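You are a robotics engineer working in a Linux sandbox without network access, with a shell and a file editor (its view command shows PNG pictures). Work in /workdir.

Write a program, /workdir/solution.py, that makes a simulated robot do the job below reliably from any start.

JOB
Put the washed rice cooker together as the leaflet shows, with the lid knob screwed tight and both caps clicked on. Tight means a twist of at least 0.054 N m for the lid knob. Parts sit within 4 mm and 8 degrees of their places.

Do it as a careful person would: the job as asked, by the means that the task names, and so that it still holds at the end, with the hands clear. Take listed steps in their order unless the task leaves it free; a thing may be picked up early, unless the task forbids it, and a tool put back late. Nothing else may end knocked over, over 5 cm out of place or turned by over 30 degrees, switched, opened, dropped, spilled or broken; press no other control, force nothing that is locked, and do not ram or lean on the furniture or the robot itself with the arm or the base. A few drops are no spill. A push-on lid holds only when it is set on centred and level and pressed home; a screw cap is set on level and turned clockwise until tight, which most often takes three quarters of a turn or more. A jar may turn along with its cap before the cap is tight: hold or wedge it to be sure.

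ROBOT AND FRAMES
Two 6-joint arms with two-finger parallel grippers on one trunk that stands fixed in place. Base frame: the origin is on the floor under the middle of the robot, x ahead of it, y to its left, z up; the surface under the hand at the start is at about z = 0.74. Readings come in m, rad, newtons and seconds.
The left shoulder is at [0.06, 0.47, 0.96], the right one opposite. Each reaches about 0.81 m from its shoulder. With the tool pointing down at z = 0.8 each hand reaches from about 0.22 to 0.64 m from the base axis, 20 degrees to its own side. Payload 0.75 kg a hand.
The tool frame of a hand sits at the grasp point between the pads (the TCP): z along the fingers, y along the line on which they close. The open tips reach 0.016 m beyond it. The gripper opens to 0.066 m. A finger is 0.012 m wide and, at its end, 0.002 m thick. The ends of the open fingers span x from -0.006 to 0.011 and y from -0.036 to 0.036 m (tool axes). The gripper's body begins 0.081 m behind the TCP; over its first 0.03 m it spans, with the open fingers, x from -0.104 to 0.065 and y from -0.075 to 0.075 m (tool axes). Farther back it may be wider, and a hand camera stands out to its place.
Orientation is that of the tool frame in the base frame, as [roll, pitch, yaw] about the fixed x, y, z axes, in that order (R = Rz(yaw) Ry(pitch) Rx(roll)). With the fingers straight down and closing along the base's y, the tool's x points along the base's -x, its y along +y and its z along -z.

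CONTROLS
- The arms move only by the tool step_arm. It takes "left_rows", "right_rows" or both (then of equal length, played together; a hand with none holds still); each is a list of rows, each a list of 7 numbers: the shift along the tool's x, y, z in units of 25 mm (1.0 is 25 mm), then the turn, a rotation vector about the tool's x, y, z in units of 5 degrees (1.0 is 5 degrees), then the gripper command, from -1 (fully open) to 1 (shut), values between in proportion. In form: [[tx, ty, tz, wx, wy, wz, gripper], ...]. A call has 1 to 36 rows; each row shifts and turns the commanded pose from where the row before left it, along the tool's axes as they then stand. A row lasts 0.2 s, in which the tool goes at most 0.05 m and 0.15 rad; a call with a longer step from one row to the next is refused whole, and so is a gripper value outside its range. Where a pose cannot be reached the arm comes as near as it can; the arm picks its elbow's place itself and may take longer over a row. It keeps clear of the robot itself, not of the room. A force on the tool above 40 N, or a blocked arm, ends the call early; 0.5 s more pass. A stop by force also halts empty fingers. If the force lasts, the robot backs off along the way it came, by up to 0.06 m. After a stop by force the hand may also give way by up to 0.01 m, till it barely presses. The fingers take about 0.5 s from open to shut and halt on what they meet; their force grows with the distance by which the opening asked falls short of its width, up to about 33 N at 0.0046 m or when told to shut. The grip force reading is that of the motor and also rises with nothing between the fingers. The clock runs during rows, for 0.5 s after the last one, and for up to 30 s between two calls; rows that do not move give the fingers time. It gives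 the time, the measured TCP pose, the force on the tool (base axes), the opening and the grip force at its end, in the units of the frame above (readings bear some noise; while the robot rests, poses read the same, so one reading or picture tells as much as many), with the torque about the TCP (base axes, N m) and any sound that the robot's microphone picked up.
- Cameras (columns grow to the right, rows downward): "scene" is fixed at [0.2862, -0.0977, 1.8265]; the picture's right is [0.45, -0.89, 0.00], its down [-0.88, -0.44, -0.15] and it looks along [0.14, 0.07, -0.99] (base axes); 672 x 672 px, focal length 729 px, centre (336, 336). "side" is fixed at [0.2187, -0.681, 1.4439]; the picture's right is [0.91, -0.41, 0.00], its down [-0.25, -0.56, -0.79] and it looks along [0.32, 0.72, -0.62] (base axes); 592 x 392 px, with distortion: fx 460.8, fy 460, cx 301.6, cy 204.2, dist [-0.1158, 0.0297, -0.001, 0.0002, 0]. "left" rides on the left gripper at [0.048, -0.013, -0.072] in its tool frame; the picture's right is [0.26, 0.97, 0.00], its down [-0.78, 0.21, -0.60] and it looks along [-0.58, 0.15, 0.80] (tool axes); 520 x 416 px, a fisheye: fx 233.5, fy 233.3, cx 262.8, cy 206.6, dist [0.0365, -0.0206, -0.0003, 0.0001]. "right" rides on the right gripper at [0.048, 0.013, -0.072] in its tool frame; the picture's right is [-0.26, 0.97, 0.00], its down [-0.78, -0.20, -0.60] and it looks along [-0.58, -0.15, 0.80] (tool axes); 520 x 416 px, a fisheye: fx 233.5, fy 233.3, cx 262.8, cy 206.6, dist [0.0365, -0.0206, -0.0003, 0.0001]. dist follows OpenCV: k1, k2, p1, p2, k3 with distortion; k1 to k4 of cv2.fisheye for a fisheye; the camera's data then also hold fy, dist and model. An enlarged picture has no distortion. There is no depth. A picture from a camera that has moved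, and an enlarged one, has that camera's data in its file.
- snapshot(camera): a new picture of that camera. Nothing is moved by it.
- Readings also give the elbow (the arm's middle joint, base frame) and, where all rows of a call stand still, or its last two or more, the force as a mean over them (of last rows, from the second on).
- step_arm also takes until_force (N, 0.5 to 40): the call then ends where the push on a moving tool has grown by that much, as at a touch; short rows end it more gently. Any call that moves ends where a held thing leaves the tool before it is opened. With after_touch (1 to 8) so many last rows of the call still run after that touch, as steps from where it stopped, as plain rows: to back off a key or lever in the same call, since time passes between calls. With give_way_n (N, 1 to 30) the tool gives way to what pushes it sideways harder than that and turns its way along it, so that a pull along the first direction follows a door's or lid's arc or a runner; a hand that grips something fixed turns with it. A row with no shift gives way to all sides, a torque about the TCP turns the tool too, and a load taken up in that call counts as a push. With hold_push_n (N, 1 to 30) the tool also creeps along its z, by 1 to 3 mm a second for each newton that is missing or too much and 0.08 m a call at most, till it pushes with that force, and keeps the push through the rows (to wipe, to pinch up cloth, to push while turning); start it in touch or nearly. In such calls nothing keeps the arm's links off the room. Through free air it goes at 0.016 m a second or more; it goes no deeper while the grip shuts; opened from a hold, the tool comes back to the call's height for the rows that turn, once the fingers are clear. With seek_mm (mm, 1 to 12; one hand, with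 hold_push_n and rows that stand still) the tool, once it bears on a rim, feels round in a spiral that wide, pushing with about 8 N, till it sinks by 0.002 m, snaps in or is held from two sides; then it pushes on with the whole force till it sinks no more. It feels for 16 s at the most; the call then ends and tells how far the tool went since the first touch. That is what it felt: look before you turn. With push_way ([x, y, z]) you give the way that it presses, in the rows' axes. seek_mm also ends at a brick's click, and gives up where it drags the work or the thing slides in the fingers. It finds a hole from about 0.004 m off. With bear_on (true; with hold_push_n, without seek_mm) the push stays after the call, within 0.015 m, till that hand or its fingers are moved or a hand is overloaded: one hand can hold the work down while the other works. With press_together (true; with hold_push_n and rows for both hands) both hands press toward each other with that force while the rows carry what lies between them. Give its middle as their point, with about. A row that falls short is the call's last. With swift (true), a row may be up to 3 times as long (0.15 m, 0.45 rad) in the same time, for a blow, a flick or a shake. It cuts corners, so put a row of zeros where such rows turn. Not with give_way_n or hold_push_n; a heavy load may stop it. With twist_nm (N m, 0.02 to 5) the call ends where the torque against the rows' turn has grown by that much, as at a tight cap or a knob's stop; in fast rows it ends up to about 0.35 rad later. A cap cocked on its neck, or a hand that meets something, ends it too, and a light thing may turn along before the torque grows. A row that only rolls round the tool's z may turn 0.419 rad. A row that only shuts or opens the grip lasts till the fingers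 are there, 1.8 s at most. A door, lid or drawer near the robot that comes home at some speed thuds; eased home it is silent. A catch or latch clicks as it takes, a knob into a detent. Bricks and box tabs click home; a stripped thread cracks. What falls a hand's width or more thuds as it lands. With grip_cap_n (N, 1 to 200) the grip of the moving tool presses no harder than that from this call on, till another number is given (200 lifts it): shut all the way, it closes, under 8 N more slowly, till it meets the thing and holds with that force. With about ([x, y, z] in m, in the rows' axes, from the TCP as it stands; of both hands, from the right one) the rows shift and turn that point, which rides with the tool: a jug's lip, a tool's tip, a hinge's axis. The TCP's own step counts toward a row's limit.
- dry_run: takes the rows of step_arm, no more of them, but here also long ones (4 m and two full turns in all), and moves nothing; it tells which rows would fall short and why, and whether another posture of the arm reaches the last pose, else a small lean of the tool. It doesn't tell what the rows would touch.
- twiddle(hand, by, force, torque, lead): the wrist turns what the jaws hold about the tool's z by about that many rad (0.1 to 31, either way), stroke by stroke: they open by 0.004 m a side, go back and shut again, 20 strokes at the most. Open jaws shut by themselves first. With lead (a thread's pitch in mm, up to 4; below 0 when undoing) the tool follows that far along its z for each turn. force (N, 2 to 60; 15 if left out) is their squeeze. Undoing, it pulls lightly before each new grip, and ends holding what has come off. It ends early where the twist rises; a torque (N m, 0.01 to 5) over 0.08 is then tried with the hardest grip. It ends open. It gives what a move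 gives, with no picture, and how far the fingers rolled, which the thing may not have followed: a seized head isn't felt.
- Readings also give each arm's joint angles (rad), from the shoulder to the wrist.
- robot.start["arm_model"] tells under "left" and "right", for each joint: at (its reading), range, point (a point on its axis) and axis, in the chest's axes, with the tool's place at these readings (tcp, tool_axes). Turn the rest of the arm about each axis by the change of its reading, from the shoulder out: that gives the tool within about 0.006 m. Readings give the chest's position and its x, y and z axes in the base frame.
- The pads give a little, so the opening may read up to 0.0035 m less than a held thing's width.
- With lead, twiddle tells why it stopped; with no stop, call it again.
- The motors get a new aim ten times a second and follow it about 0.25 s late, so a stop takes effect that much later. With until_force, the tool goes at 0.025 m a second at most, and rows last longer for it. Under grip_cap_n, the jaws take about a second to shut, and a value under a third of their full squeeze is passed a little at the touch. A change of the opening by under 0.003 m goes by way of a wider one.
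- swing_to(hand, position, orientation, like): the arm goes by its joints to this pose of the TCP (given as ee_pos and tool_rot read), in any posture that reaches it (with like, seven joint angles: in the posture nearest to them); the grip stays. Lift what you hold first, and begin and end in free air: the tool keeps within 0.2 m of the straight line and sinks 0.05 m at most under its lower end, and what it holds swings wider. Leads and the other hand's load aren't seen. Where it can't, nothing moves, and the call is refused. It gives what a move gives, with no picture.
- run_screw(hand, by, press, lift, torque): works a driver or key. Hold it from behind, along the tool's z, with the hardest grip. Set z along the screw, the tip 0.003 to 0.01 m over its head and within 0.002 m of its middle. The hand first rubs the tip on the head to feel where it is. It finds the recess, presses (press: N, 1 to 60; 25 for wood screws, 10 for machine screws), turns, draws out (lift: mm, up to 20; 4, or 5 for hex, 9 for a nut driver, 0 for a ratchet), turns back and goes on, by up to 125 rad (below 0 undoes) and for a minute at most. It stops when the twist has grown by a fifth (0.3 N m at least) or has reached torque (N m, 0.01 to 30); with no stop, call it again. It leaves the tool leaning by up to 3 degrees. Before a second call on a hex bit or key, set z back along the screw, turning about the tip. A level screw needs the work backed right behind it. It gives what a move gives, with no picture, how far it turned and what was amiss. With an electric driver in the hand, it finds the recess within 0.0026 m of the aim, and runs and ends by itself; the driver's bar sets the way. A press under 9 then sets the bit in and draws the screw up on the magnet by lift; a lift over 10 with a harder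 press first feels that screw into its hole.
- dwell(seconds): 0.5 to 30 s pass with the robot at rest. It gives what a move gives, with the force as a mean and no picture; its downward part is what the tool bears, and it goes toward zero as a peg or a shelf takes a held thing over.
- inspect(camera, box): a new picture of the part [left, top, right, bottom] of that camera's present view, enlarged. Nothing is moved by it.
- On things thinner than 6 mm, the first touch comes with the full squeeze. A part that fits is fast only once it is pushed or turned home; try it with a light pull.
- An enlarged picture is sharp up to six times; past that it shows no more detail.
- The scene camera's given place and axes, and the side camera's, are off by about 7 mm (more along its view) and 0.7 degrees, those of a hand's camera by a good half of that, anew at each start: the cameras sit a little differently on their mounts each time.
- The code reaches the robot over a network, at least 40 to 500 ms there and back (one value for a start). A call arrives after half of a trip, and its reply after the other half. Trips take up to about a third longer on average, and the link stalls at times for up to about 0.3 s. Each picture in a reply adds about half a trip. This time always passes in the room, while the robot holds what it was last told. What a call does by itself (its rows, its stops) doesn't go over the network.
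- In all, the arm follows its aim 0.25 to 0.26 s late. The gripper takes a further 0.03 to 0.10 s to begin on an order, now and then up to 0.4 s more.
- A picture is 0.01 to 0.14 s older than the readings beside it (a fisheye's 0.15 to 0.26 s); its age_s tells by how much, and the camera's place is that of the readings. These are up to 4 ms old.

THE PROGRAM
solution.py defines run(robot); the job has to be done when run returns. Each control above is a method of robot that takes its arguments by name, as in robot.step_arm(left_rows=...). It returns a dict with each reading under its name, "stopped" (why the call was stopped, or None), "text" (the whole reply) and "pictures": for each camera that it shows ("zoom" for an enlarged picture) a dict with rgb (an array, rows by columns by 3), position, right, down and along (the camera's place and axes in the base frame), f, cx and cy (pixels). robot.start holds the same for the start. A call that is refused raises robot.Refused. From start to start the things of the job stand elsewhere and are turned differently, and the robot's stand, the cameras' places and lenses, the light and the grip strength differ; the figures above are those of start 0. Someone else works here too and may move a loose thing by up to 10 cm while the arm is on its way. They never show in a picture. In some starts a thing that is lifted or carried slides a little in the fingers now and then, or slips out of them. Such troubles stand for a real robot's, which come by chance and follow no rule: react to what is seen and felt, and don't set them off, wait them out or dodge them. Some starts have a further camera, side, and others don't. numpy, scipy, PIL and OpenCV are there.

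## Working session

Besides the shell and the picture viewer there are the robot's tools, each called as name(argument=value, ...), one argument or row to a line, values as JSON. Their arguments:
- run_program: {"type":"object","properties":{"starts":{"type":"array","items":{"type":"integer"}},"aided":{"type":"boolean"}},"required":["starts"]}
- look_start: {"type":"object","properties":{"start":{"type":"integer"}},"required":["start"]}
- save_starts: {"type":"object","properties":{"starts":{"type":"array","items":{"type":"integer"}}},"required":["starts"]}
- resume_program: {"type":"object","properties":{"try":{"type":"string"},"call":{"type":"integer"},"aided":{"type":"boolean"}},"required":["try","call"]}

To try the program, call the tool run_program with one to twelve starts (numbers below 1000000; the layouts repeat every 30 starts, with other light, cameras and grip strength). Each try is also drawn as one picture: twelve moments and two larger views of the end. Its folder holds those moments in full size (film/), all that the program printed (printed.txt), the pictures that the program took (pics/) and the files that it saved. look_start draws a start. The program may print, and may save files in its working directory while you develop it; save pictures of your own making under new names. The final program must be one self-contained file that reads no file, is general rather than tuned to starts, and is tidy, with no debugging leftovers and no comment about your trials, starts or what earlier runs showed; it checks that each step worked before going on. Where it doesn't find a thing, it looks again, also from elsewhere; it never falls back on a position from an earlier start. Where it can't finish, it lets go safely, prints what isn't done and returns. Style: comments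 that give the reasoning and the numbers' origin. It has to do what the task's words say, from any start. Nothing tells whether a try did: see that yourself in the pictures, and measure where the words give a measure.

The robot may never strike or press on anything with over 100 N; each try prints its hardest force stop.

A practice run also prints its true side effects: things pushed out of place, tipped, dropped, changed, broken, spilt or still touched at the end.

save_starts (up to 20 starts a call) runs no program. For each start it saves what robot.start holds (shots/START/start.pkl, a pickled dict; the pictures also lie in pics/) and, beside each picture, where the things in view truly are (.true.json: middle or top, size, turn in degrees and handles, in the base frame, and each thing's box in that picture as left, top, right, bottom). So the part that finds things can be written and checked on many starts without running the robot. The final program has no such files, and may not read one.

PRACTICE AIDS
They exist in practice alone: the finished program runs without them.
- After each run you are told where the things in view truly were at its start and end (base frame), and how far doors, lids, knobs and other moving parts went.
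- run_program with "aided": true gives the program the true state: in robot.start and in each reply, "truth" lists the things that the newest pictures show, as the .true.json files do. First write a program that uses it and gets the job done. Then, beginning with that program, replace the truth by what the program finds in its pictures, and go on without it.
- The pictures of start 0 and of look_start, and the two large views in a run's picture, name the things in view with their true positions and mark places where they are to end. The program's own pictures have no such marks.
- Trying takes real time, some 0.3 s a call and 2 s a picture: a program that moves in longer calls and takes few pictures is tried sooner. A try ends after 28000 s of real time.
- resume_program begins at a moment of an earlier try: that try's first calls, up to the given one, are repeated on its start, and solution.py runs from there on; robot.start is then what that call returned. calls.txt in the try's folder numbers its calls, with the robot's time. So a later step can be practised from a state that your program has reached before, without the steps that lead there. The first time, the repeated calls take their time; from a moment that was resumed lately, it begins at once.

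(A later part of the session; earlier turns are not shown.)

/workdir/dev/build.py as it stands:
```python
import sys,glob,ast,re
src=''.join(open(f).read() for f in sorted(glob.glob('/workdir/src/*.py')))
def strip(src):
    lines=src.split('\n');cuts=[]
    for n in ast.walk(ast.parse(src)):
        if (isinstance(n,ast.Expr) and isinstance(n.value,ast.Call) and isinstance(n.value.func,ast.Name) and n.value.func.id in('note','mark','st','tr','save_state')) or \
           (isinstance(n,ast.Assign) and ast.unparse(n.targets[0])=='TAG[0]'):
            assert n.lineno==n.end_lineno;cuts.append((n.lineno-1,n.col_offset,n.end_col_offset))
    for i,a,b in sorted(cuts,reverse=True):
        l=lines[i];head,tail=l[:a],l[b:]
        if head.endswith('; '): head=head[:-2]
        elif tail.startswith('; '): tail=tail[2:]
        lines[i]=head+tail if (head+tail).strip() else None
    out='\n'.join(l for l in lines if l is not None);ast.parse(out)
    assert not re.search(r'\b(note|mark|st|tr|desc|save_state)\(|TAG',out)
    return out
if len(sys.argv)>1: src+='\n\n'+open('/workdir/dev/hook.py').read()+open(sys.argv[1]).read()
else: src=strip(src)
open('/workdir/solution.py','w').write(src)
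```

```bash
cd /workdir; cat src/75_survey.py
```

```text
# ---------------------------------------------------------------- finding the parts

class Survey(Cell):
    """Knows where the parts are."""

    def __init__(self, robot):
        super().__init__(robot)
        self.parts = make_parts()
        self.things.update({part.name: part for part in self.parts})
        self.in_hand = None  # the arm, the part as it sits in it, and where it was taken from
        self.tried = set()  # the parts that a hand has brought to the cooker

    def home(self, part):
        """Where the part belongs, given where the thing that carries it is."""
        base = self.things[part.base]
        return upright(base.pose @ inverse(base.home) @ part.home, part.depth)

    def seated(self, part):
        if part.pose is None or part.name not in self.tried:
            return False
        off = part.offset(part.pose, self.home(part))
        if part.name == 'paddle':  # it has room to lean by 10 degrees, and its middle then stands 6 mm out
            return norm(off[:3]) < 8 * MM and norm(off[3:5]) < 5.3 * DEG
        free_to_turn = part.name == 'lid' and self.seated(self.things['lid knob'])
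        return (norm(off[:2]) < 6 * MM and -4 * MM < off[2] < part.proud + 3.5 * MM and norm(off[3:5]) < 10 * DEG and
                (abs(off[5]) < 7.5 * DEG or free_to_turn))

    def settle(self, part):
        """A seated part's height is known better than a picture tells it. A round one is turned like its base."""
        home = self.home(part)
        if part.name != 'paddle holder':
            part.pose = upright(part.pose, 0)
        if part.order > 2:
            part.pose[:3, :3] = home[:3, :3]
        part.pose[2, 3] = home[2, 3]

    def screens(self, point, *without):
        return [(t.shape, t.pose) for t in self.obstacles('table', 'board', 'trunk', *without)
                if norm(t.centre - point) < t.radius + 0.15]

    def clear_view(self, point=None, radius=None):
        for arm in self.arms:
            self.park(arm)
        return self.scene_view(point, radius)

    def look_from(self, point, side):
        """Brings a hand's camera high over the things to see a point from about that side, and gives the arm."""
        best = -np.inf, None, None
        for arm in self.arms:
            course = heading(point - carry(arm.origin, arm.shoulder))
            places = point * [1, 1, 0] + [(0.05 * i, 0.05 * j, 0.25) for i in range(-4, 5) for j in range(-4, 5)]
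            poses = np.array([tool_pose(place, course + swing * DEG, lean * DEG) for place in places
                              for swing in range(-90, 181, 90) for lean in (-20, 0, 25)])
            joints, eyes = arm.solve(poses), arm.eye_pose(poses)
            sight = unit(point - eyes[:, :3, 3])
            able = (arm.room(joints) > 0.15) & (dot(sight, eyes[:, :3, 2]) > 0.75)
            for aside in np.array([0 * X, X, -X, Y, -Y]) * 0.04:  # it must show well clear of the fingers
                able &= ~finger_screen(OPEN).hides(arm.eye_pose(np.eye(4))[:3, 3], carry(inverse(poses), point) + aside)
            rays = point - sight[:, None] * np.arange(0.03, 0.2, 0.01)[:, None]
            free = clearance(shift(rays.reshape(-1, 3)), np.zeros((1, 4)), self.obstacles('board', 'table', 'trunk'))
            blocked = free.reshape(len(rays), -1).min(1) < 0.01
            worth = np.where(able, np.minimum(-sight @ side, 0.5) - 0.05 * norm(joints - arm.joints) - blocked, -np.inf)
            best = max(best, (worth.max(), arm, joints[worth.argmax()]), key=lambda b: b[0])
        _, arm, joints = best
        if arm is None:
            raise Trouble('no hand can look there')
        self.park(self.arms[arm is self.arms[0]])
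        arm.opening = OPEN
        self.travel(arm, joints)
        return arm

    def eyes(self):
        """Ways to take pictures: from above, and then from the hands over several places on the board."""
        yield self.clear_view
        for x, y in itertools.product((-0.2, 0.05), (-0.22, 0.22)):
            yield self.look_from(np.array([x, y, 0]), -unit(np.array([x, y, 0]))).close_view

    def level(self, part, eye, spot):
        """The height of any other thing that the line of sight to a spot meets, or 0."""
        points = eye + (spot - eye) * ((np.arange(0.18, 0.002, -MM) - eye[2]) / (spot - eye)[2])[:, None]
        met = clearance(shift(points), np.zeros((1, 4)), self.obstacles(part.name, 'trunk')) < 0
        return points[met.argmax(), 2] * met.any()

    def search(self, part, eye, known):
        """Looks for a part at the patches of its colour and at the known poses. Gives the best fit and its picture."""
        whole = eye()
        white, best = white_of(whole, self.things['cooker']), (Fit(None, 0.0, None, 0), None)
        places = spots(whole, part, white, self.obstacles(part.name, 'board', 'table', 'trunk'))
        astray = part.radius * (0.65 if part.name == 'paddle' else 0.25) + 0.003  # a spot may be on blade or handle
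        for spot in places[:2] + [carry(pose, part.middle) for pose in known] + places[2:]:
            view = eye(spot, max(0.08 * norm(whole.eye - spot), part.radius + 0.025, part.radius + astray))
            if view is None:
                continue
            view.screens += self.screens(spot, part.name)
            guesses = lying(part, view.eye, spot, self.level(part, view.eye, spot))
            guesses += [(pose, doubts(pose, shift(carry(pose, part.middle)), sizes([3, 3, 1], [3, 3, 5])))
                        for pose in known]
            fit = match(view, part, guesses, white, astray)
            twin = self.things.get({'lid': 'steam basket', 'steam basket': 'lid'}.get(part.name))
            if twin and twin.pose is None:  # these two have the same outline
                if match(view, twin, lying(twin, view.eye, spot, 0), white, 0.02).score > fit.score:
                    continue
            note('search', part.name, spot * 1e3, round(fit.score, 2))
            best = max(best, (fit, view), key=lambda b: b[0].score)
            if fit.score > PLAIN:
                break
        return best

    def search_all(self, part, known):
        """Searches from above and then from the hands, till the part is seen surely. Gives the fit and its picture."""
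        best = Fit(None, 0.0, None, 0), None
        for eye in self.eyes():
            best = max(best, self.search(part, eye, known), key=lambda b: b[0].score)
            if best[0].score > (SEEN if part.name == 'paddle' else SURE):  # the paddle shows little against the wood
                break
        return best

    def find(self, part):
        """Finds a part wherever it is."""
        known = [self.home(part)] if part.name in self.tried else []
        if part.name == 'paddle':
            if known and self.sight_paddle() or 'stand' not in self.things and self.find_stand():
                return
            known = [raised(self.things['stand'].pose, 2 * MM)] if 'stand' in self.things else []
        part.pose = None
        fit, view = self.search_all(part, known)
        if fit.score < SEEN:
            raise Trouble(f'the {part.name} is nowhere to be seen')
        pose = fit.pose
        mark([view], part.shape, pose)
        if part.name == 'lid':
            pose = find_turn(view, pose, inverse(part.home) @ self.things['vent cap'].home, vent_shape()).pose
        part.pose = either_way(view, part, pose)
        if part.name in ('switch cap', 'lid knob', 'vent cap') and not self.seated(part):
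            part.pose = self.find_hole(part, view)
        lowest = carry(part.pose, part.shape.skin)[:, 2].min()
        part.lies_flat = lowest < 1 * MM and abs(part.pose[2, :3]).max() > np.cos(2 * DEG)

    def find_stand(self):
        """The paddle in its stand shows more edges than either does alone. Tells whether they were found."""
        both = Thing('paddle', paddle_shape(stood=True))
        both.rests, both.order = [np.eye(3)], 2
        fit, view = self.search_all(both, [])
        if fit.score > SEEN:
            mark([view], both.shape, fit.pose)
            self.things['stand'] = Thing('stand', stand_shape(), fit.pose)
            self.things['paddle'].pose = raised(fit.pose, 2 * MM)
        return fit.score > SEEN

    def find_hole(self, part, view):
        """The caps and the knob have the same outline on several of their sides. Only their hole tells which it is."""
        count = 4 if part.name == 'switch cap' else 2
        poses = [rolled(part, part.pose, 2 * np.pi * k / count) for k in range(count)]
        poses.sort(key=lambda pose: unit(view.eye - part.centre) @ pose[:3, 2])  # by how well the hole would show
        poses.sort(key=lambda pose: pose[2, 2] > 0.6)
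        for pose in poses[:-1]:
            seen, place = view, pose
            if unit(pose[:3, 3] - view.eye) @ pose[:3, 2] < 0.25:
                seen = self.look_from(pose[:3, 3], -pose[:3, 2]).close_view(part.centre, part.radius + 0.015)
                place = locate([seen], part.shape, [pose], sizes([3, 3, 1], [1, 1, 2]), 0.008).pose
            note('hole', part.name, pose[:3, 2], 'sight %.2f' % (unit(pose[:3, 3] - seen.eye) @ pose[:3, 2]), 'dark %.2f' % darkness(seen, part, place)); mark([seen], part.shape, place)
            if darkness(seen, part, place) > 0.12:  # a hole gives 0.17 (in the shade) to 1, a plain face under 0.08
                return pose
        return poses[-1]

    def still_there(self, part):
        """Looks from above whether a part is where it was."""
        view = self.clear_view(part.centre, max(0.083, part.radius + 0.025))
        if view is None:
            return False
        view.screens = self.screens(part.centre)
        spread = doubts(part.pose, shift(part.centre), sizes([2, 2, 0.1], [0.2, 0.2, 1]))
        fit = locate([view], part.shape, [part.pose], spread, 0.003, level=True)
        note('check', part.name, round(fit.score, 2), gap(part.pose, fit.pose) * 1e3); mark([view], part.shape, fit.pose)
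        if fit.score > SEEN:
            part.pose = fit.pose
        return fit.score > SEEN

    def check(self, part):
        if part.pose is None or not self.still_there(part):
            self.find(part)

    def strayed(self, part):
        """Tells whether a fitted part has left its place and is clearly seen at another."""
        if part.name == 'paddle':
            return not self.sight_paddle()
        pose = part.pose
        if not self.still_there(part):
            fit, _ = self.search(part, self.clear_view, [pose])
            if fit.score > SURE and norm(carry(fit.pose, part.middle) - part.centre) > 0.015:
                return True
        part.pose = pose
        return False

    def check_cooker(self):
        """The cooker is light and may have been shifted, with all that sits on it."""
        cooker = self.things['cooker']
        riders = [part for part in self.parts if self.seated(part)]
        spread, fits = sizes([5, 5, 0.01], [0.01, 0.01, 5]), []
        for radius, yaws in ((0.01, [0]), (0.12, range(-180, 180, 10))):
            view = self.clear_view(cooker.centre, 0.13 + radius)
            view.screens = [(part.shape, part.pose) for part in riders if radius < 0.1]
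            guesses = [cooker.pose @ spin(Z * yaw * DEG) for yaw in yaws]
            fits.append(locate([view], cooker.shape, guesses, spread, radius, 3 + len(yaws) // 3, level=True))
            note('cooker', round(fits[-1].score, 2), gap(np.eye(4), fits[-1].pose) * 1e3)
            fit = max(fits, key=lambda f: f.score)
            if fit.score > 0.33:
                break
        if fit.score < SEEN:
            raise Trouble('the cooker is not to be seen')
        for part in riders:
            part.pose = fit.pose @ inverse(cooker.pose) @ part.pose
        cooker.pose = fit.pose

    def sight_paddle(self):
        """Tells whether the paddle is in its holder, and finds how it leans there.

        Its edges run so near the holder's that an empty one may pass for it. But that is green inside.
        """
        paddle, holder = self.things['paddle'], self.things['paddle holder']
        mouth = carry(holder.pose, np.array([(x, y, 42) for x in range(-20, 21, 4) for y in (-3, 0, 3)]) * MM)
        paddle.pose, spread = self.home(paddle), sizes([1.5, 1.5, 0.5], [1.5, 1.5, 2])
        for by_hand in (False, True):
            eye = self.look_from(holder.centre, -0.9 * holder.pose[:3, 1]).close_view if by_hand else self.clear_view
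            view = eye(paddle.centre, 0.1)
            view.screens += self.screens(paddle.centre)
            green = view.coloured(COLOURS[holder.name], white_of(view, self.things['cooker']))
            note('green', sample(green, view.pixels(mouth)).mean())
            if sample(green, view.pixels(mouth)).mean() > 0.7:  # it is 1 when empty, and 0.3 at most otherwise
                paddle.pose = None
                return False
            fit = max((refine([view], paddle.shape, paddle.pose @ spin(X * lean * DEG), spread, (9, 6, 4, 3))
                       for lean in range(-4, 11, 2)), key=lambda f: f.score)
            note('paddle', round(fit.score, 2), gap(paddle.pose, fit.pose) * 1e3); mark([view], paddle.shape, fit.pose)
            if fit.score > 0.3:
                paddle.pose, paddle.lies_flat = fit.pose, False
                break
        return True

    def sight_lid(self):
        """Finds the lid on the cooker from above: its middle by the knob, and its turn by the vent or its cap."""
        lid, knob, cap = (self.things[name] for name in ('lid', 'lid knob', 'vent cap'))
        capped, vent = self.seated(cap), inverse(lid.home) @ cap.home

        def sight(view):
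            fit = locate([view], knob.shape, [knob.pose], sizes([4, 4, 0.01], [0.01] * 3), 0.012, level=True)
            if fit.score < SEEN:
                raise Trouble('the knob is not on the lid')
            centred = shift((fit.pose - lid.pose)[:3, 3] * [1, 1, 0]) @ lid.pose
            mark([view], knob.shape, fit.pose)
            return find_turn(view, centred, vent, cap.shape if capped else vent_shape())

        found = sight(self.clear_view(knob.centre, 0.08))
        knob.pose[:2, 3] = lid.pose[:2, 3] = found.pose[:2, 3]
        note('lid', round(found.score, 2), heading(found.pose[:3, 0]) / DEG)
        # Seen from the side, the vent is lost in the lid's glare and comes out some degrees off.
        if found.score < SURE or unit(self.scene_lens.eye - knob.centre)[2] < 0.75:
            close = sight(self.look_from(knob.centre, 0.52 * Z).close_view(knob.centre, 0.06))
            note('lid close', round(close.score, 2), heading(close.pose[:3, 0]) / DEG)
            found = close if close.score > SEEN else found
            knob.pose[:2, 3] = lid.pose[:2, 3] = found.pose[:2, 3]
        if found.score < SEEN:
            raise Trouble('the vent is not to be seen')
        lid.pose[:3, :3] = found.pose[:3, :3]
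        if capped:
            cap.pose = lid.pose @ vent


def find_turn(view, pose, place, shape):
    """The turn about its own axis at which a round thing shows a small shape that sits at a place on it."""
    poses = pose @ frame(turns(Z, np.arange(0, 360, 3) * DEG))
    worth = [view.strength(*view.edges(shape, p @ place)[2:], 1.5).sum() for p in poses]
    pose = poses[np.argmax(worth)]
    spread = doubts(pose @ place, pose, sizes([0.5, 0.5, 0.1], [0.1, 0.1, 5]))
    fit = refine([view], shape, pose @ place, spread, (8, 5, 3, 3))
    fit.pose = pose @ spin(Z * heading(carry(inverse(pose), fit.pose[:3, 3])))
    return fit
```

```bash
cd /workdir; python3 dev/build.py exp/full.py; tail -5 solution.py; cp -r src bak/src_049
```

```text
def tr(c,tag=''):
    T=c.robot.truth
    if T: note('   truth',tag,*[f"{k[:9]} {np.array(T[k]['centre'])*1e3} y{T[k]['yaw']} t{T[k]['tilt']};" for k in ([TN.get(tag,tag)] if tag else ['lid knob','cooker lid','steam basket','inner pot'])+['rice cooker'] if k in T])
def experiment(robot): _run(robot)
```

run_program(
  starts=[150,168,153,159,163,164,178,222],
  aided=true,
)

```text
start 150: the program ran to its end; ended at 1249 s after 800 calls; force stops 0; side effects: none; picture: runs/049_start150/film.png
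truly, at the start (base frame, m): inner pot middle [0.536, 0.279, 0.789], turned -90.0 degrees; steam basket middle [0.369, 0.279, 0.768], turned -90.0 degrees; cooker lid middle [0.623, -0.178, 0.768], turned 93.0 degrees; drip cup middle [0.352, 0.161, 0.769], turned 37.0 degrees; paddle holder middle [0.337, -0.057, 0.771], turned 12.0 degrees; rice paddle middle [0.356, -0.222, 0.824], turned -90.0 degrees; lid knob middle [0.262, 0.022, 0.755], turned 96.0 degrees; vent cap middle [0.406, -0.237, 0.757], turned -154.0 degrees; switch cap middle [0.265, 0.226, 0.748], turned -109.0 degrees; rice cooker middle [0.501, 0.065, 0.802], turned -90.0 degrees; walnut board middle [0.451, 0.054, 0.761], turned -90.0 degrees; dinner tray middle [0.394, 0.534, 0.749], turned -90.0 degrees; tamari flask middle [0.316, -0.355, 0.756], turned -87.0 degrees; white cruet middle [0.666, 0.269, 0.778], turned -50.0 degrees; green teacup middle [0.674, 0.189, 0.773], turned -90.0 degrees; yellow shaker middle [0.661, 0.339, 0.766], turned -90.0 degrees
truly, at the end (base frame, m): inner pot middle [0.519, 0.054, 0.834], turned -46.0 degrees; steam basket middle [0.517, 0.054, 0.867], turned -47.0 degrees; cooker lid middle [0.515, 0.053, 0.889], turned -90.0 degrees; drip cup middle [0.516, 0.155, 0.819], turned -91.0 degrees; paddle holder middle [0.517, -0.042, 0.821], turned -88.0 degrees; rice paddle middle [0.518, -0.049, 0.876], turned -88.0 degrees; lid knob middle [0.515, 0.053, 0.908], turned -48.0 degrees; vent cap middle [0.553, 0.053, 0.9], turned -93.0 degrees; switch cap middle [0.42, 0.054, 0.801], turned -90.0 degrees; tamari flask middle [0.316, -0.355, 0.756], turned -87.0 degrees; brown carton left bottom flap middle [0.336, -0.525, 0.748], turned to 0.0 degrees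 (shut 90.0, open 0.0); dinner tray middle [0.394, 0.534, 0.749], turned -90.0 degrees; mirin flask middle [0.391, -0.355, 0.756], turned -94.0 degrees; brown carton front bottom flap middle [0.332, -0.555, 0.742], turned to 0.0 degrees (shut 90.0, open 0.0); brown carton left wall middle [0.416, -0.525, 0.748], turned to 2.0 degrees (shut 90.0, open 0.0); brown carton middle [0.416, -0.555, 0.742], turned -90.0 degrees
truly, parts that move: brown carton left bottom flap turns from 90 (shut) to 0 (open) degrees: 0 at the start, 0 to 0 on the way, 0 at the end; brown carton front bottom flap turns from 90 (shut) to 0 (open) degrees: 0 at the start, 0 to 0 on the way, 0 at the end; brown carton left wall turns from 90 (shut) to 0 (open) degrees: 2 at the start, 2 to 2 on the way, 2 at the end
switch cap: the switch cap is not where it should be.
lid knob: the arm fell short.
The rice cooker is put together.

start 168: the program ran to its end; ended at 1171 s after 653 calls; force stops 0; side effects: none; picture: runs/049_start168/film.png
truly, at the start (base frame, m): inner pot middle [0.536, 0.329, 0.789], turned -90.0 degrees; steam basket middle [0.369, 0.342, 0.768], turned 176.0 degrees; cooker lid middle [0.585, -0.077, 0.769], turned 92.0 degrees; drip cup middle [0.364, 0.035, 0.769], turned -165.0 degrees; paddle holder middle [0.438, -0.185, 0.771], turned 18.0 degrees; rice paddle middle [0.356, -0.172, 0.824], turned -90.0 degrees; lid knob middle [0.277, -0.097, 0.757], turned 134.0 degrees; vent cap middle [0.273, 0.215, 0.747], turned 91.0 degrees; switch cap middle [0.268, 0.169, 0.748], turned -114.0 degrees; rice cooker middle [0.501, 0.115, 0.802], turned -90.0 degrees; walnut board middle [0.451, 0.104, 0.761], turned -90.0 degrees; tamari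 flask middle [0.316, -0.305, 0.756], turned -87.0 degrees; mirin flask middle [0.391, -0.305, 0.756], turned -94.0 degrees; starch packet middle [0.471, -0.303, 0.758], turned -85.0 degrees; sesame tin middle [0.556, -0.26, 0.759], turned -82.0 degrees; ginger tin middle [0.561, -0.34, 0.76], turned -102.0 degrees
truly, at the end (base frame, m): inner pot middle [0.518, 0.101, 0.834], turned -151.0 degrees; steam basket middle [0.517, 0.103, 0.867], turned -158.0 degrees; cooker lid middle [0.517, 0.104, 0.889], turned -91.0 degrees; drip cup middle [0.516, 0.205, 0.819], turned 89.0 degrees; paddle holder middle [0.516, 0.007, 0.821], turned -90.0 degrees; rice paddle middle [0.516, -0.001, 0.876], turned -90.0 degrees; lid knob middle [0.517, 0.104, 0.908], turned -117.0 degrees; vent cap middle [0.555, 0.103, 0.9], turned -90.0 degrees; switch cap middle [0.419, 0.104, 0.801], turned -91.0 degrees; brown carton left bottom flap middle [0.336, -0.475, 0.748], turned to 0.0 degrees (shut 90.0, open 0.0); brown carton front bottom flap middle [0.332, -0.505, 0.742], turned to 0.0 degrees (shut 90.0, open 0.0); brown carton left wall middle [0.416, -0.475, 0.748], turned to 2.0 degrees (shut 90.0, open 0.0); tamari flask middle [0.316, -0.305, 0.756], turned -87.0 degrees; brown carton middle [0.416, -0.505, 0.742], turned -90.0 degrees; dinner tray middle [0.394, 0.584, 0.749], turned -90.0 degrees; mirin flask middle [0.391, -0.305, 0.756], turned -94.0 degrees
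truly, parts that move: brown carton left bottom flap turns from 90 (shut) to 0 (open) degrees: 0 at the start, 0 to 0 on the way, 0 at the end; brown carton front bottom flap turns from 90 (shut) to 0 (open) degrees: 0 at the start, 0 to 0 on the way, 0 at the end; brown carton left wall turns from 90 (shut) to 0 (open) degrees: 2 at the start, 2 to 2 on the way, 2 at the end; brown carton back bottom flap turns from 90 (shut) to 0 (open) degrees: 0 at the start, 0 to 0 on the way, 0 at the end
The rice cooker is put together.

start 153: the program ran to its end; ended at 1131 s after 600 calls; force stops 0; side effects: none; picture: runs/049_start153/film.png
truly, at the start (base frame, m): inner pot middle [0.536, 0.329, 0.789], turned -90.0 degrees; steam basket middle [0.369, 0.329, 0.768], turned -90.0 degrees; cooker lid middle [0.626, -0.132, 0.768], turned -76.0 degrees; drip cup middle [0.316, 0.218, 0.769], turned 30.0 degrees; paddle holder middle [0.316, -0.081, 0.771], turned 144.0 degrees; rice paddle middle [0.356, -0.172, 0.824], turned -90.0 degrees; lid knob middle [0.289, 0.129, 0.761], turned 174.0 degrees; vent cap middle [0.314, 0.028, 0.757], turned 35.0 degrees; switch cap middle [0.509, -0.08, 0.757], turned -120.0 degrees; tamari flask middle [0.316, -0.305, 0.756], turned -87.0 degrees; mirin flask middle [0.391, -0.305, 0.756], turned -94.0 degrees; rice cooker middle [0.501, 0.115, 0.802], turned -90.0 degrees; walnut board middle [0.451, 0.104, 0.761], turned -90.0 degrees; starch packet middle [0.471, -0.303, 0.758], turned -85.0 degrees; sesame tin middle [0.556, -0.26, 0.759], turned -82.0 degrees; ginger tin middle [0.561, -0.34, 0.76], turned -102.0 degrees
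truly, at the end (base frame, m): inner pot middle [0.517, 0.103, 0.834], turned -65.0 degrees; steam basket middle [0.516, 0.104, 0.867], turned -46.0 degrees; cooker lid middle [0.516, 0.103, 0.889], turned -92.0 degrees; drip cup middle [0.517, 0.204, 0.819], turned -90.0 degrees; paddle holder middle [0.516, 0.007, 0.821], turned -91.0 degrees; rice paddle middle [0.515, 0.0, 0.876], turned -90.0 degrees; lid knob middle [0.516, 0.103, 0.908], turned -128.0 degrees; vent cap middle [0.554, 0.102, 0.9], turned 138.0 degrees; switch cap middle [0.419, 0.104, 0.801], turned -92.0 degrees; brown carton left bottom flap middle [0.336, -0.475, 0.748], turned to 0.0 degrees (shut 90.0, open 0.0); brown carton front bottom flap middle [0.332, -0.505, 0.742], turned to 0.0 degrees (shut 90.0, open 0.0); brown carton left wall middle [0.416, -0.475, 0.748], turned to 2.0 degrees (shut 90.0, open 0.0); tamari flask middle [0.316, -0.305, 0.756], turned -87.0 degrees; brown carton middle [0.416, -0.505, 0.742], turned -90.0 degrees; dinner tray middle [0.394, 0.584, 0.749], turned -90.0 degrees; mirin flask middle [0.391, -0.305, 0.756], turned -94.0 degrees
truly, parts that move: brown carton left bottom flap turns from 90 (shut) to 0 (open) degrees: 0 at the start, 0 to 0 on the way, 0 at the end; brown carton front bottom flap turns from 90 (shut) to 0 (open) degrees: 0 at the start, 0 to 0 on the way, 0 at the end; brown carton left wall turns from 90 (shut) to 0 (open) degrees: 2 at the start, 2 to 2 on the way, 2 at the end; brown carton left top flap turns from 90 (shut) to 0 (open) degrees: 0 at the start, 0 to 0 on the way, 0 at the end; brown carton front top flap turns from 90 (shut) to 0 (open) degrees: 0 at the start, 0 to 0 on the way, 0 at the end
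paddle holder: something is in the way.
The rice cooker is put together.

start 159: the program ran to its end; ended at 1459 s after 813 calls; force stops 0; side effects: none; picture: runs/049_start159/film.png
truly, at the start (base frame, m): inner pot middle [0.597, 0.29, 0.789], turned -179.0 degrees; steam basket middle [0.419, 0.279, 0.768], turned -90.0 degrees; cooker lid middle [0.662, -0.161, 0.769], turned 89.0 degrees; drip cup middle [0.338, 0.049, 0.769], turned -48.0 degrees; paddle holder middle [0.521, -0.291, 0.754], turned 63.0 degrees; rice paddle middle [0.406, -0.222, 0.824], turned -90.0 degrees; lid knob middle [0.381, 0.13, 0.761], turned 33.0 degrees; vent cap middle [0.31, 0.172, 0.747], turned 177.0 degrees; switch cap middle [0.462, -0.203, 0.757], turned 79.0 degrees; tamari flask middle [0.366, -0.355, 0.756], turned -87.0 degrees; mirin flask middle [0.441, -0.355, 0.756], turned -94.0 degrees; starch packet middle [0.521, -0.353, 0.758], turned -85.0 degrees; sesame tin middle [0.606, -0.31, 0.759], turned -82.0 degrees; rice cooker middle [0.551, 0.065, 0.802], turned -90.0 degrees; walnut board middle [0.501, 0.054, 0.761], turned -90.0 degrees; ginger tin middle [0.611, -0.39, 0.76], turned -102.0 degrees
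truly, at the end (base frame, m): inner pot middle [0.568, 0.054, 0.834], turned 169.0 degrees; steam basket middle [0.567, 0.054, 0.867], turned 166.0 degrees; cooker lid middle [0.566, 0.055, 0.889], turned -89.0 degrees; drip cup middle [0.567, 0.155, 0.819], turned -90.0 degrees; paddle holder middle [0.566, -0.043, 0.821], turned -90.0 degrees; rice paddle middle [0.567, -0.051, 0.876], turned 90.0 degrees; lid knob middle [0.566, 0.055, 0.908], turned -10.0 degrees; vent cap middle [0.604, 0.055, 0.9], turned 13.0 degrees; switch cap middle [0.469, 0.054, 0.801], turned 90.0 degrees; tamari flask middle [0.366, -0.355, 0.756], turned -87.0 degrees; brown carton left bottom flap middle [0.386, -0.525, 0.748], turned to 0.0 degrees (shut 90.0, open 0.0); brown carton front bottom flap middle [0.382, -0.555, 0.742], turned to 0.0 degrees (shut 90.0, open 0.0); dinner tray middle [0.444, 0.534, 0.749], turned -90.0 degrees; mirin flask middle [0.441, -0.355, 0.756], turned -94.0 degrees; brown carton left wall middle [0.466, -0.525, 0.748], turned to 2.0 degrees (shut 90.0, open 0.0); brown carton middle [0.466, -0.555, 0.742], turned -90.0 degrees
truly, parts that move: brown carton left bottom flap turns from 90 (shut) to 0 (open) degrees: 0 at the start, 0 to 0 on the way, 0 at the end; brown carton front bottom flap turns from 90 (shut) to 0 (open) degrees: 0 at the start, 0 to 0 on the way, 0 at the end; brown carton left wall turns from 90 (shut) to 0 (open) degrees: 2 at the start, 2 to 2 on the way, 2 at the end; brown carton left top flap turns from 90 (shut) to 0 (open) degrees: 0 at the start, 0 to 0 on the way, 0 at the end
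The rice cooker is put together.

start 163: the program ran to its end; ended at 1238 s after 766 calls; force stops 0; side effects: none; picture: runs/049_start163/film.png
truly, at the start (base frame, m): inner pot middle [0.571, 0.265, 0.789], turned -2.0 degrees; steam basket middle [0.419, 0.279, 0.768], turned -90.0 degrees; cooker lid middle [0.669, -0.147, 0.769], turned -77.0 degrees; drip cup middle [0.314, 0.215, 0.759], turned 10.0 degrees; paddle holder middle [0.352, -0.069, 0.771], turned 82.0 degrees; rice paddle middle [0.406, -0.222, 0.824], turned -90.0 degrees; lid knob middle [0.314, -0.14, 0.751], turned -6.0 degrees; vent cap middle [0.319, 0.019, 0.747], turned 54.0 degrees; switch cap middle [0.399, -0.188, 0.757], turned -30.0 degrees; walnut board middle [0.501, 0.054, 0.761], turned -90.0 degrees; rice cooker middle [0.551, 0.065, 0.802], turned -90.0 degrees; tamari flask middle [0.366, -0.355, 0.756], turned -87.0 degrees; mirin flask middle [0.441, -0.355, 0.756], turned -94.0 degrees
truly, at the end (base frame, m): inner pot middle [0.568, 0.053, 0.834], turned -5.0 degrees; steam basket middle [0.567, 0.053, 0.867], turned -97.0 degrees; cooker lid middle [0.566, 0.053, 0.889], turned -90.0 degrees; drip cup middle [0.566, 0.155, 0.819], turned -90.0 degrees; paddle holder middle [0.566, -0.043, 0.821], turned -91.0 degrees; rice paddle middle [0.564, -0.051, 0.876], turned -91.0 degrees; lid knob middle [0.566, 0.053, 0.908], turned -21.0 degrees; vent cap middle [0.604, 0.053, 0.9], turned -64.0 degrees; switch cap middle [0.469, 0.054, 0.803], turned -90.0 degrees; tamari flask middle [0.366, -0.355, 0.756], turned -87.0 degrees; brown carton left bottom flap middle [0.386, -0.525, 0.748], turned to 0.0 degrees (shut 90.0, open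 0.0); brown carton front bottom flap middle [0.382, -0.555, 0.742], turned to 0.0 degrees (shut 90.0, open 0.0); mirin flask middle [0.441, -0.355, 0.756], turned -94.0 degrees; dinner tray middle [0.444, 0.534, 0.749], turned -90.0 degrees; brown carton left wall middle [0.466, -0.525, 0.748], turned to 2.0 degrees (shut 90.0, open 0.0); brown carton middle [0.466, -0.555, 0.742], turned -90.0 degrees
truly, parts that move: brown carton left bottom flap turns from 90 (shut) to 0 (open) degrees: 0 at the start, 0 to 0 on the way, 0 at the end; brown carton front bottom flap turns from 90 (shut) to 0 (open) degrees: 0 at the start, 0 to 0 on the way, 0 at the end; brown carton left wall turns from 90 (shut) to 0 (open) degrees: 2 at the start, 2 to 2 on the way, 2 at the end
switch cap: no way to take the switch cap to its place.
The rice cooker is put together.

start 164: the program ran to its end; ended at 1472 s after 814 calls; force stops 0; side effects: none; picture: runs/049_start164/film.png
truly, at the start (base frame, m): inner pot middle [0.586, 0.279, 0.789], turned -90.0 degrees; steam basket middle [0.367, 0.299, 0.768], turned -80.0 degrees; cooker lid middle [0.653, -0.146, 0.769], turned 81.0 degrees; drip cup middle [0.408, 0.076, 0.769], turned -89.0 degrees; paddle holder middle [0.384, -0.104, 0.771], turned 50.0 degrees; rice paddle middle [0.406, -0.222, 0.824], turned -90.0 degrees; lid knob middle [0.328, 0.046, 0.758], turned 31.0 degrees; vent cap middle [0.492, -0.172, 0.757], turned -65.0 degrees; switch cap middle [0.322, -0.097, 0.747], turned -61.0 degrees; rice cooker middle [0.551, 0.065, 0.802], turned -90.0 degrees; walnut board middle [0.501, 0.054, 0.761], turned -90.0 degrees; tamari flask middle [0.366, -0.355, 0.756], turned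 -87.0 degrees; mirin flask middle [0.441, -0.355, 0.756], turned -94.0 degrees; starch packet middle [0.521, -0.353, 0.758], turned -85.0 degrees; sesame tin middle [0.606, -0.31, 0.759], turned -82.0 degrees; dinner tray middle [0.444, 0.534, 0.749], turned -90.0 degrees
truly, at the end (base frame, m): inner pot middle [0.567, 0.054, 0.834], turned -77.0 degrees; steam basket middle [0.566, 0.054, 0.867], turned -32.0 degrees; cooker lid middle [0.567, 0.054, 0.889], turned -90.0 degrees; drip cup middle [0.567, 0.155, 0.819], turned -90.0 degrees; paddle holder middle [0.567, -0.043, 0.821], turned -90.0 degrees; rice paddle middle [0.566, -0.051, 0.876], turned 90.0 degrees; lid knob middle [0.567, 0.054, 0.908], turned 150.0 degrees; vent cap middle [0.605, 0.054, 0.9], turned -3.0 degrees; switch cap middle [0.469, 0.054, 0.801], turned 89.0 degrees; tamari flask middle [0.366, -0.355, 0.756], turned -87.0 degrees; brown carton left bottom flap middle [0.386, -0.525, 0.748], turned to 0.0 degrees (shut 90.0, open 0.0); brown carton front bottom flap middle [0.382, -0.555, 0.742], turned to 0.0 degrees (shut 90.0, open 0.0); dinner tray middle [0.444, 0.534, 0.749], turned -90.0 degrees; mirin flask middle [0.441, -0.355, 0.756], turned -94.0 degrees; brown carton left wall middle [0.466, -0.525, 0.748], turned to 2.0 degrees (shut 90.0, open 0.0); brown carton middle [0.466, -0.555, 0.742], turned -90.0 degrees
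truly, parts that move: brown carton left bottom flap turns from 90 (shut) to 0 (open) degrees: 0 at the start, 0 to 0 on the way, 0 at the end; brown carton front bottom flap turns from 90 (shut) to 0 (open) degrees: 0 at the start, 0 to 0 on the way, 0 at the end; brown carton left wall turns from 90 (shut) to 0 (open) degrees: 2 at the start, 2 to 2 on the way, 2 at the end
The rice cooker is put together.

start 178: the program ran to its end; ended at 1264 s after 747 calls; force stops 0; side effects: none; picture: runs/049_start178/film.png
truly, at the start (base frame, m): inner pot middle [0.586, 0.279, 0.789], turned -90.0 degrees; steam basket middle [0.419, 0.279, 0.768], turned -90.0 degrees; cooker lid middle [0.553, -0.19, 0.769], turned 176.0 degrees; drip cup middle [0.317, -0.088, 0.764], turned -74.0 degrees; paddle holder middle [0.406, -0.155, 0.771], turned -64.0 degrees; rice paddle middle [0.406, -0.222, 0.824], turned -90.0 degrees; lid knob middle [0.421, 0.068, 0.761], turned -153.0 degrees; vent cap middle [0.485, -0.077, 0.757], turned 88.0 degrees; switch cap middle [0.351, -0.239, 0.757], turned 163.0 degrees; rice cooker middle [0.551, 0.065, 0.802], turned -90.0 degrees; walnut board middle [0.501, 0.054, 0.761], turned -90.0 degrees; tamari flask middle [0.366, -0.355, 0.756], turned -87.0 degrees; mirin flask middle [0.441, -0.355, 0.756], turned -94.0 degrees; starch packet middle [0.521, -0.353, 0.758], turned -85.0 degrees; sesame tin middle [0.606, -0.31, 0.759], turned -82.0 degrees
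truly, at the end (base frame, m): inner pot middle [0.567, 0.052, 0.834], turned -175.0 degrees; steam basket middle [0.566, 0.053, 0.867], turned -166.0 degrees; cooker lid middle [0.566, 0.054, 0.889], turned -91.0 degrees; drip cup middle [0.567, 0.154, 0.819], turned -90.0 degrees; paddle holder middle [0.566, -0.043, 0.821], turned -92.0 degrees; rice paddle middle [0.565, -0.049, 0.876], turned 89.0 degrees; lid knob middle [0.566, 0.054, 0.908], turned 162.0 degrees; vent cap middle [0.604, 0.054, 0.9], turned -4.0 degrees; switch cap middle [0.469, 0.054, 0.801], turned -92.0 degrees; tamari flask middle [0.366, -0.355, 0.756], turned -87.0 degrees; brown carton left bottom flap middle [0.386, -0.525, 0.748], turned to 0.0 degrees (shut 90.0, open 0.0); brown carton front bottom flap middle [0.382, -0.555, 0.742], turned to 0.0 degrees (shut 90.0, open 0.0); dinner tray middle [0.444, 0.534, 0.749], turned -90.0 degrees; mirin flask middle [0.441, -0.355, 0.756], turned -94.0 degrees; brown carton left wall middle [0.466, -0.525, 0.748], turned to 2.0 degrees (shut 90.0, open 0.0); brown carton middle [0.466, -0.555, 0.742], turned -90.0 degrees
truly, parts that move: brown carton left bottom flap turns from 90 (shut) to 0 (open) degrees: 0 at the start, 0 to 0 on the way, 0 at the end; brown carton front bottom flap turns from 90 (shut) to 0 (open) degrees: 0 at the start, 0 to 0 on the way, 0 at the end; brown carton left wall turns from 90 (shut) to 0 (open) degrees: 2 at the start, 2 to 2 on the way, 2 at the end
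The rice cooker is put together.

start 222: the program ran to its end; ended at 1527 s after 749 calls; force stops 0; side effects: none; picture: runs/049_start222/film.png
truly, at the start (base frame, m): inner pot middle [0.536, 0.229, 0.789], turned -90.0 degrees; steam basket middle [0.369, 0.229, 0.768], turned -90.0 degrees; cooker lid middle [0.513, -0.223, 0.769], turned -171.0 degrees; drip cup middle [0.288, 0.076, 0.769], turned -74.0 degrees; paddle holder middle [0.318, -0.178, 0.771], turned -102.0 degrees; rice paddle middle [0.356, -0.272, 0.824], turned -90.0 degrees; lid knob middle [0.273, 0.02, 0.756], turned -42.0 degrees; vent cap middle [0.308, -0.103, 0.757], turned 102.0 degrees; switch cap middle [0.342, 0.134, 0.757], turned -166.0 degrees; rice cooker middle [0.501, 0.015, 0.802], turned -90.0 degrees; walnut board middle [0.451, 0.004, 0.761], turned -90.0 degrees; white cruet middle [0.666, 0.219, 0.778], turned -50.0 degrees; tamari flask middle [0.316, -0.405, 0.756], turned -87.0 degrees; dinner tray middle [0.394, 0.484, 0.749], turned -90.0 degrees; green teacup middle [0.674, 0.139, 0.773], turned -90.0 degrees; mirin flask middle [0.391, -0.405, 0.756], turned -94.0 degrees
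truly, at the end (base frame, m): inner pot middle [0.517, 0.003, 0.834], turned -142.0 degrees; steam basket middle [0.517, 0.003, 0.867], turned 128.0 degrees; cooker lid middle [0.516, 0.004, 0.889], turned -89.0 degrees; drip cup middle [0.517, 0.104, 0.819], turned -90.0 degrees; paddle holder middle [0.516, -0.093, 0.821], turned -90.0 degrees; rice paddle middle [0.515, -0.1, 0.876], turned -90.0 degrees; lid knob middle [0.516, 0.004, 0.908], turned -148.0 degrees; vent cap middle [0.555, 0.005, 0.901], turned 132.0 degrees; switch cap middle [0.419, 0.004, 0.801], turned -89.0 degrees; dinner tray middle [0.394, 0.484, 0.749], turned -90.0 degrees; brown carton back bottom flap middle [0.332, -0.745, 0.751], turned to 0.0 degrees (shut 90.0, open 0.0); brown carton front bottom flap middle [0.332, -0.605, 0.742], turned to 0.0 degrees (shut 90.0, open 0.0); brown carton left bottom flap middle [0.336, -0.575, 0.748], turned to 0.0 degrees (shut 90.0, open 0.0); brown carton back wall middle [0.416, -0.745, 0.751], turned to 178.0 degrees (shut 90.0, open 0.0); brown carton middle [0.416, -0.605, 0.742], turned -90.0 degrees; brown carton left wall middle [0.416, -0.575, 0.748], turned to 2.0 degrees (shut 90.0, open 0.0)
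truly, parts that move: brown carton back bottom flap turns from 90 (shut) to 0 (open) degrees: 0 at the start, 0 to 0 on the way, 0 at the end; brown carton front bottom flap turns from 90 (shut) to 0 (open) degrees: 0 at the start, 0 to 0 on the way, 0 at the end; brown carton left bottom flap turns from 90 (shut) to 0 (open) degrees: 0 at the start, 0 to 0 on the way, 0 at the end; brown carton back wall turns from 90 (shut) to 0 (open) degrees: 178 at the start, 178 to 178 on the way, 178 at the end; brown carton left wall turns from 90 (shut) to 0 (open) degrees: 2 at the start, 2 to 2 on the way, 2 at the end; brown carton left top flap turns from 90 (shut) to 0 (open) degrees: 0 at the start, 0 to 0 on the way, 0 at the end
lid: the fingers do not hold it.
The rice cooker is put together.
```

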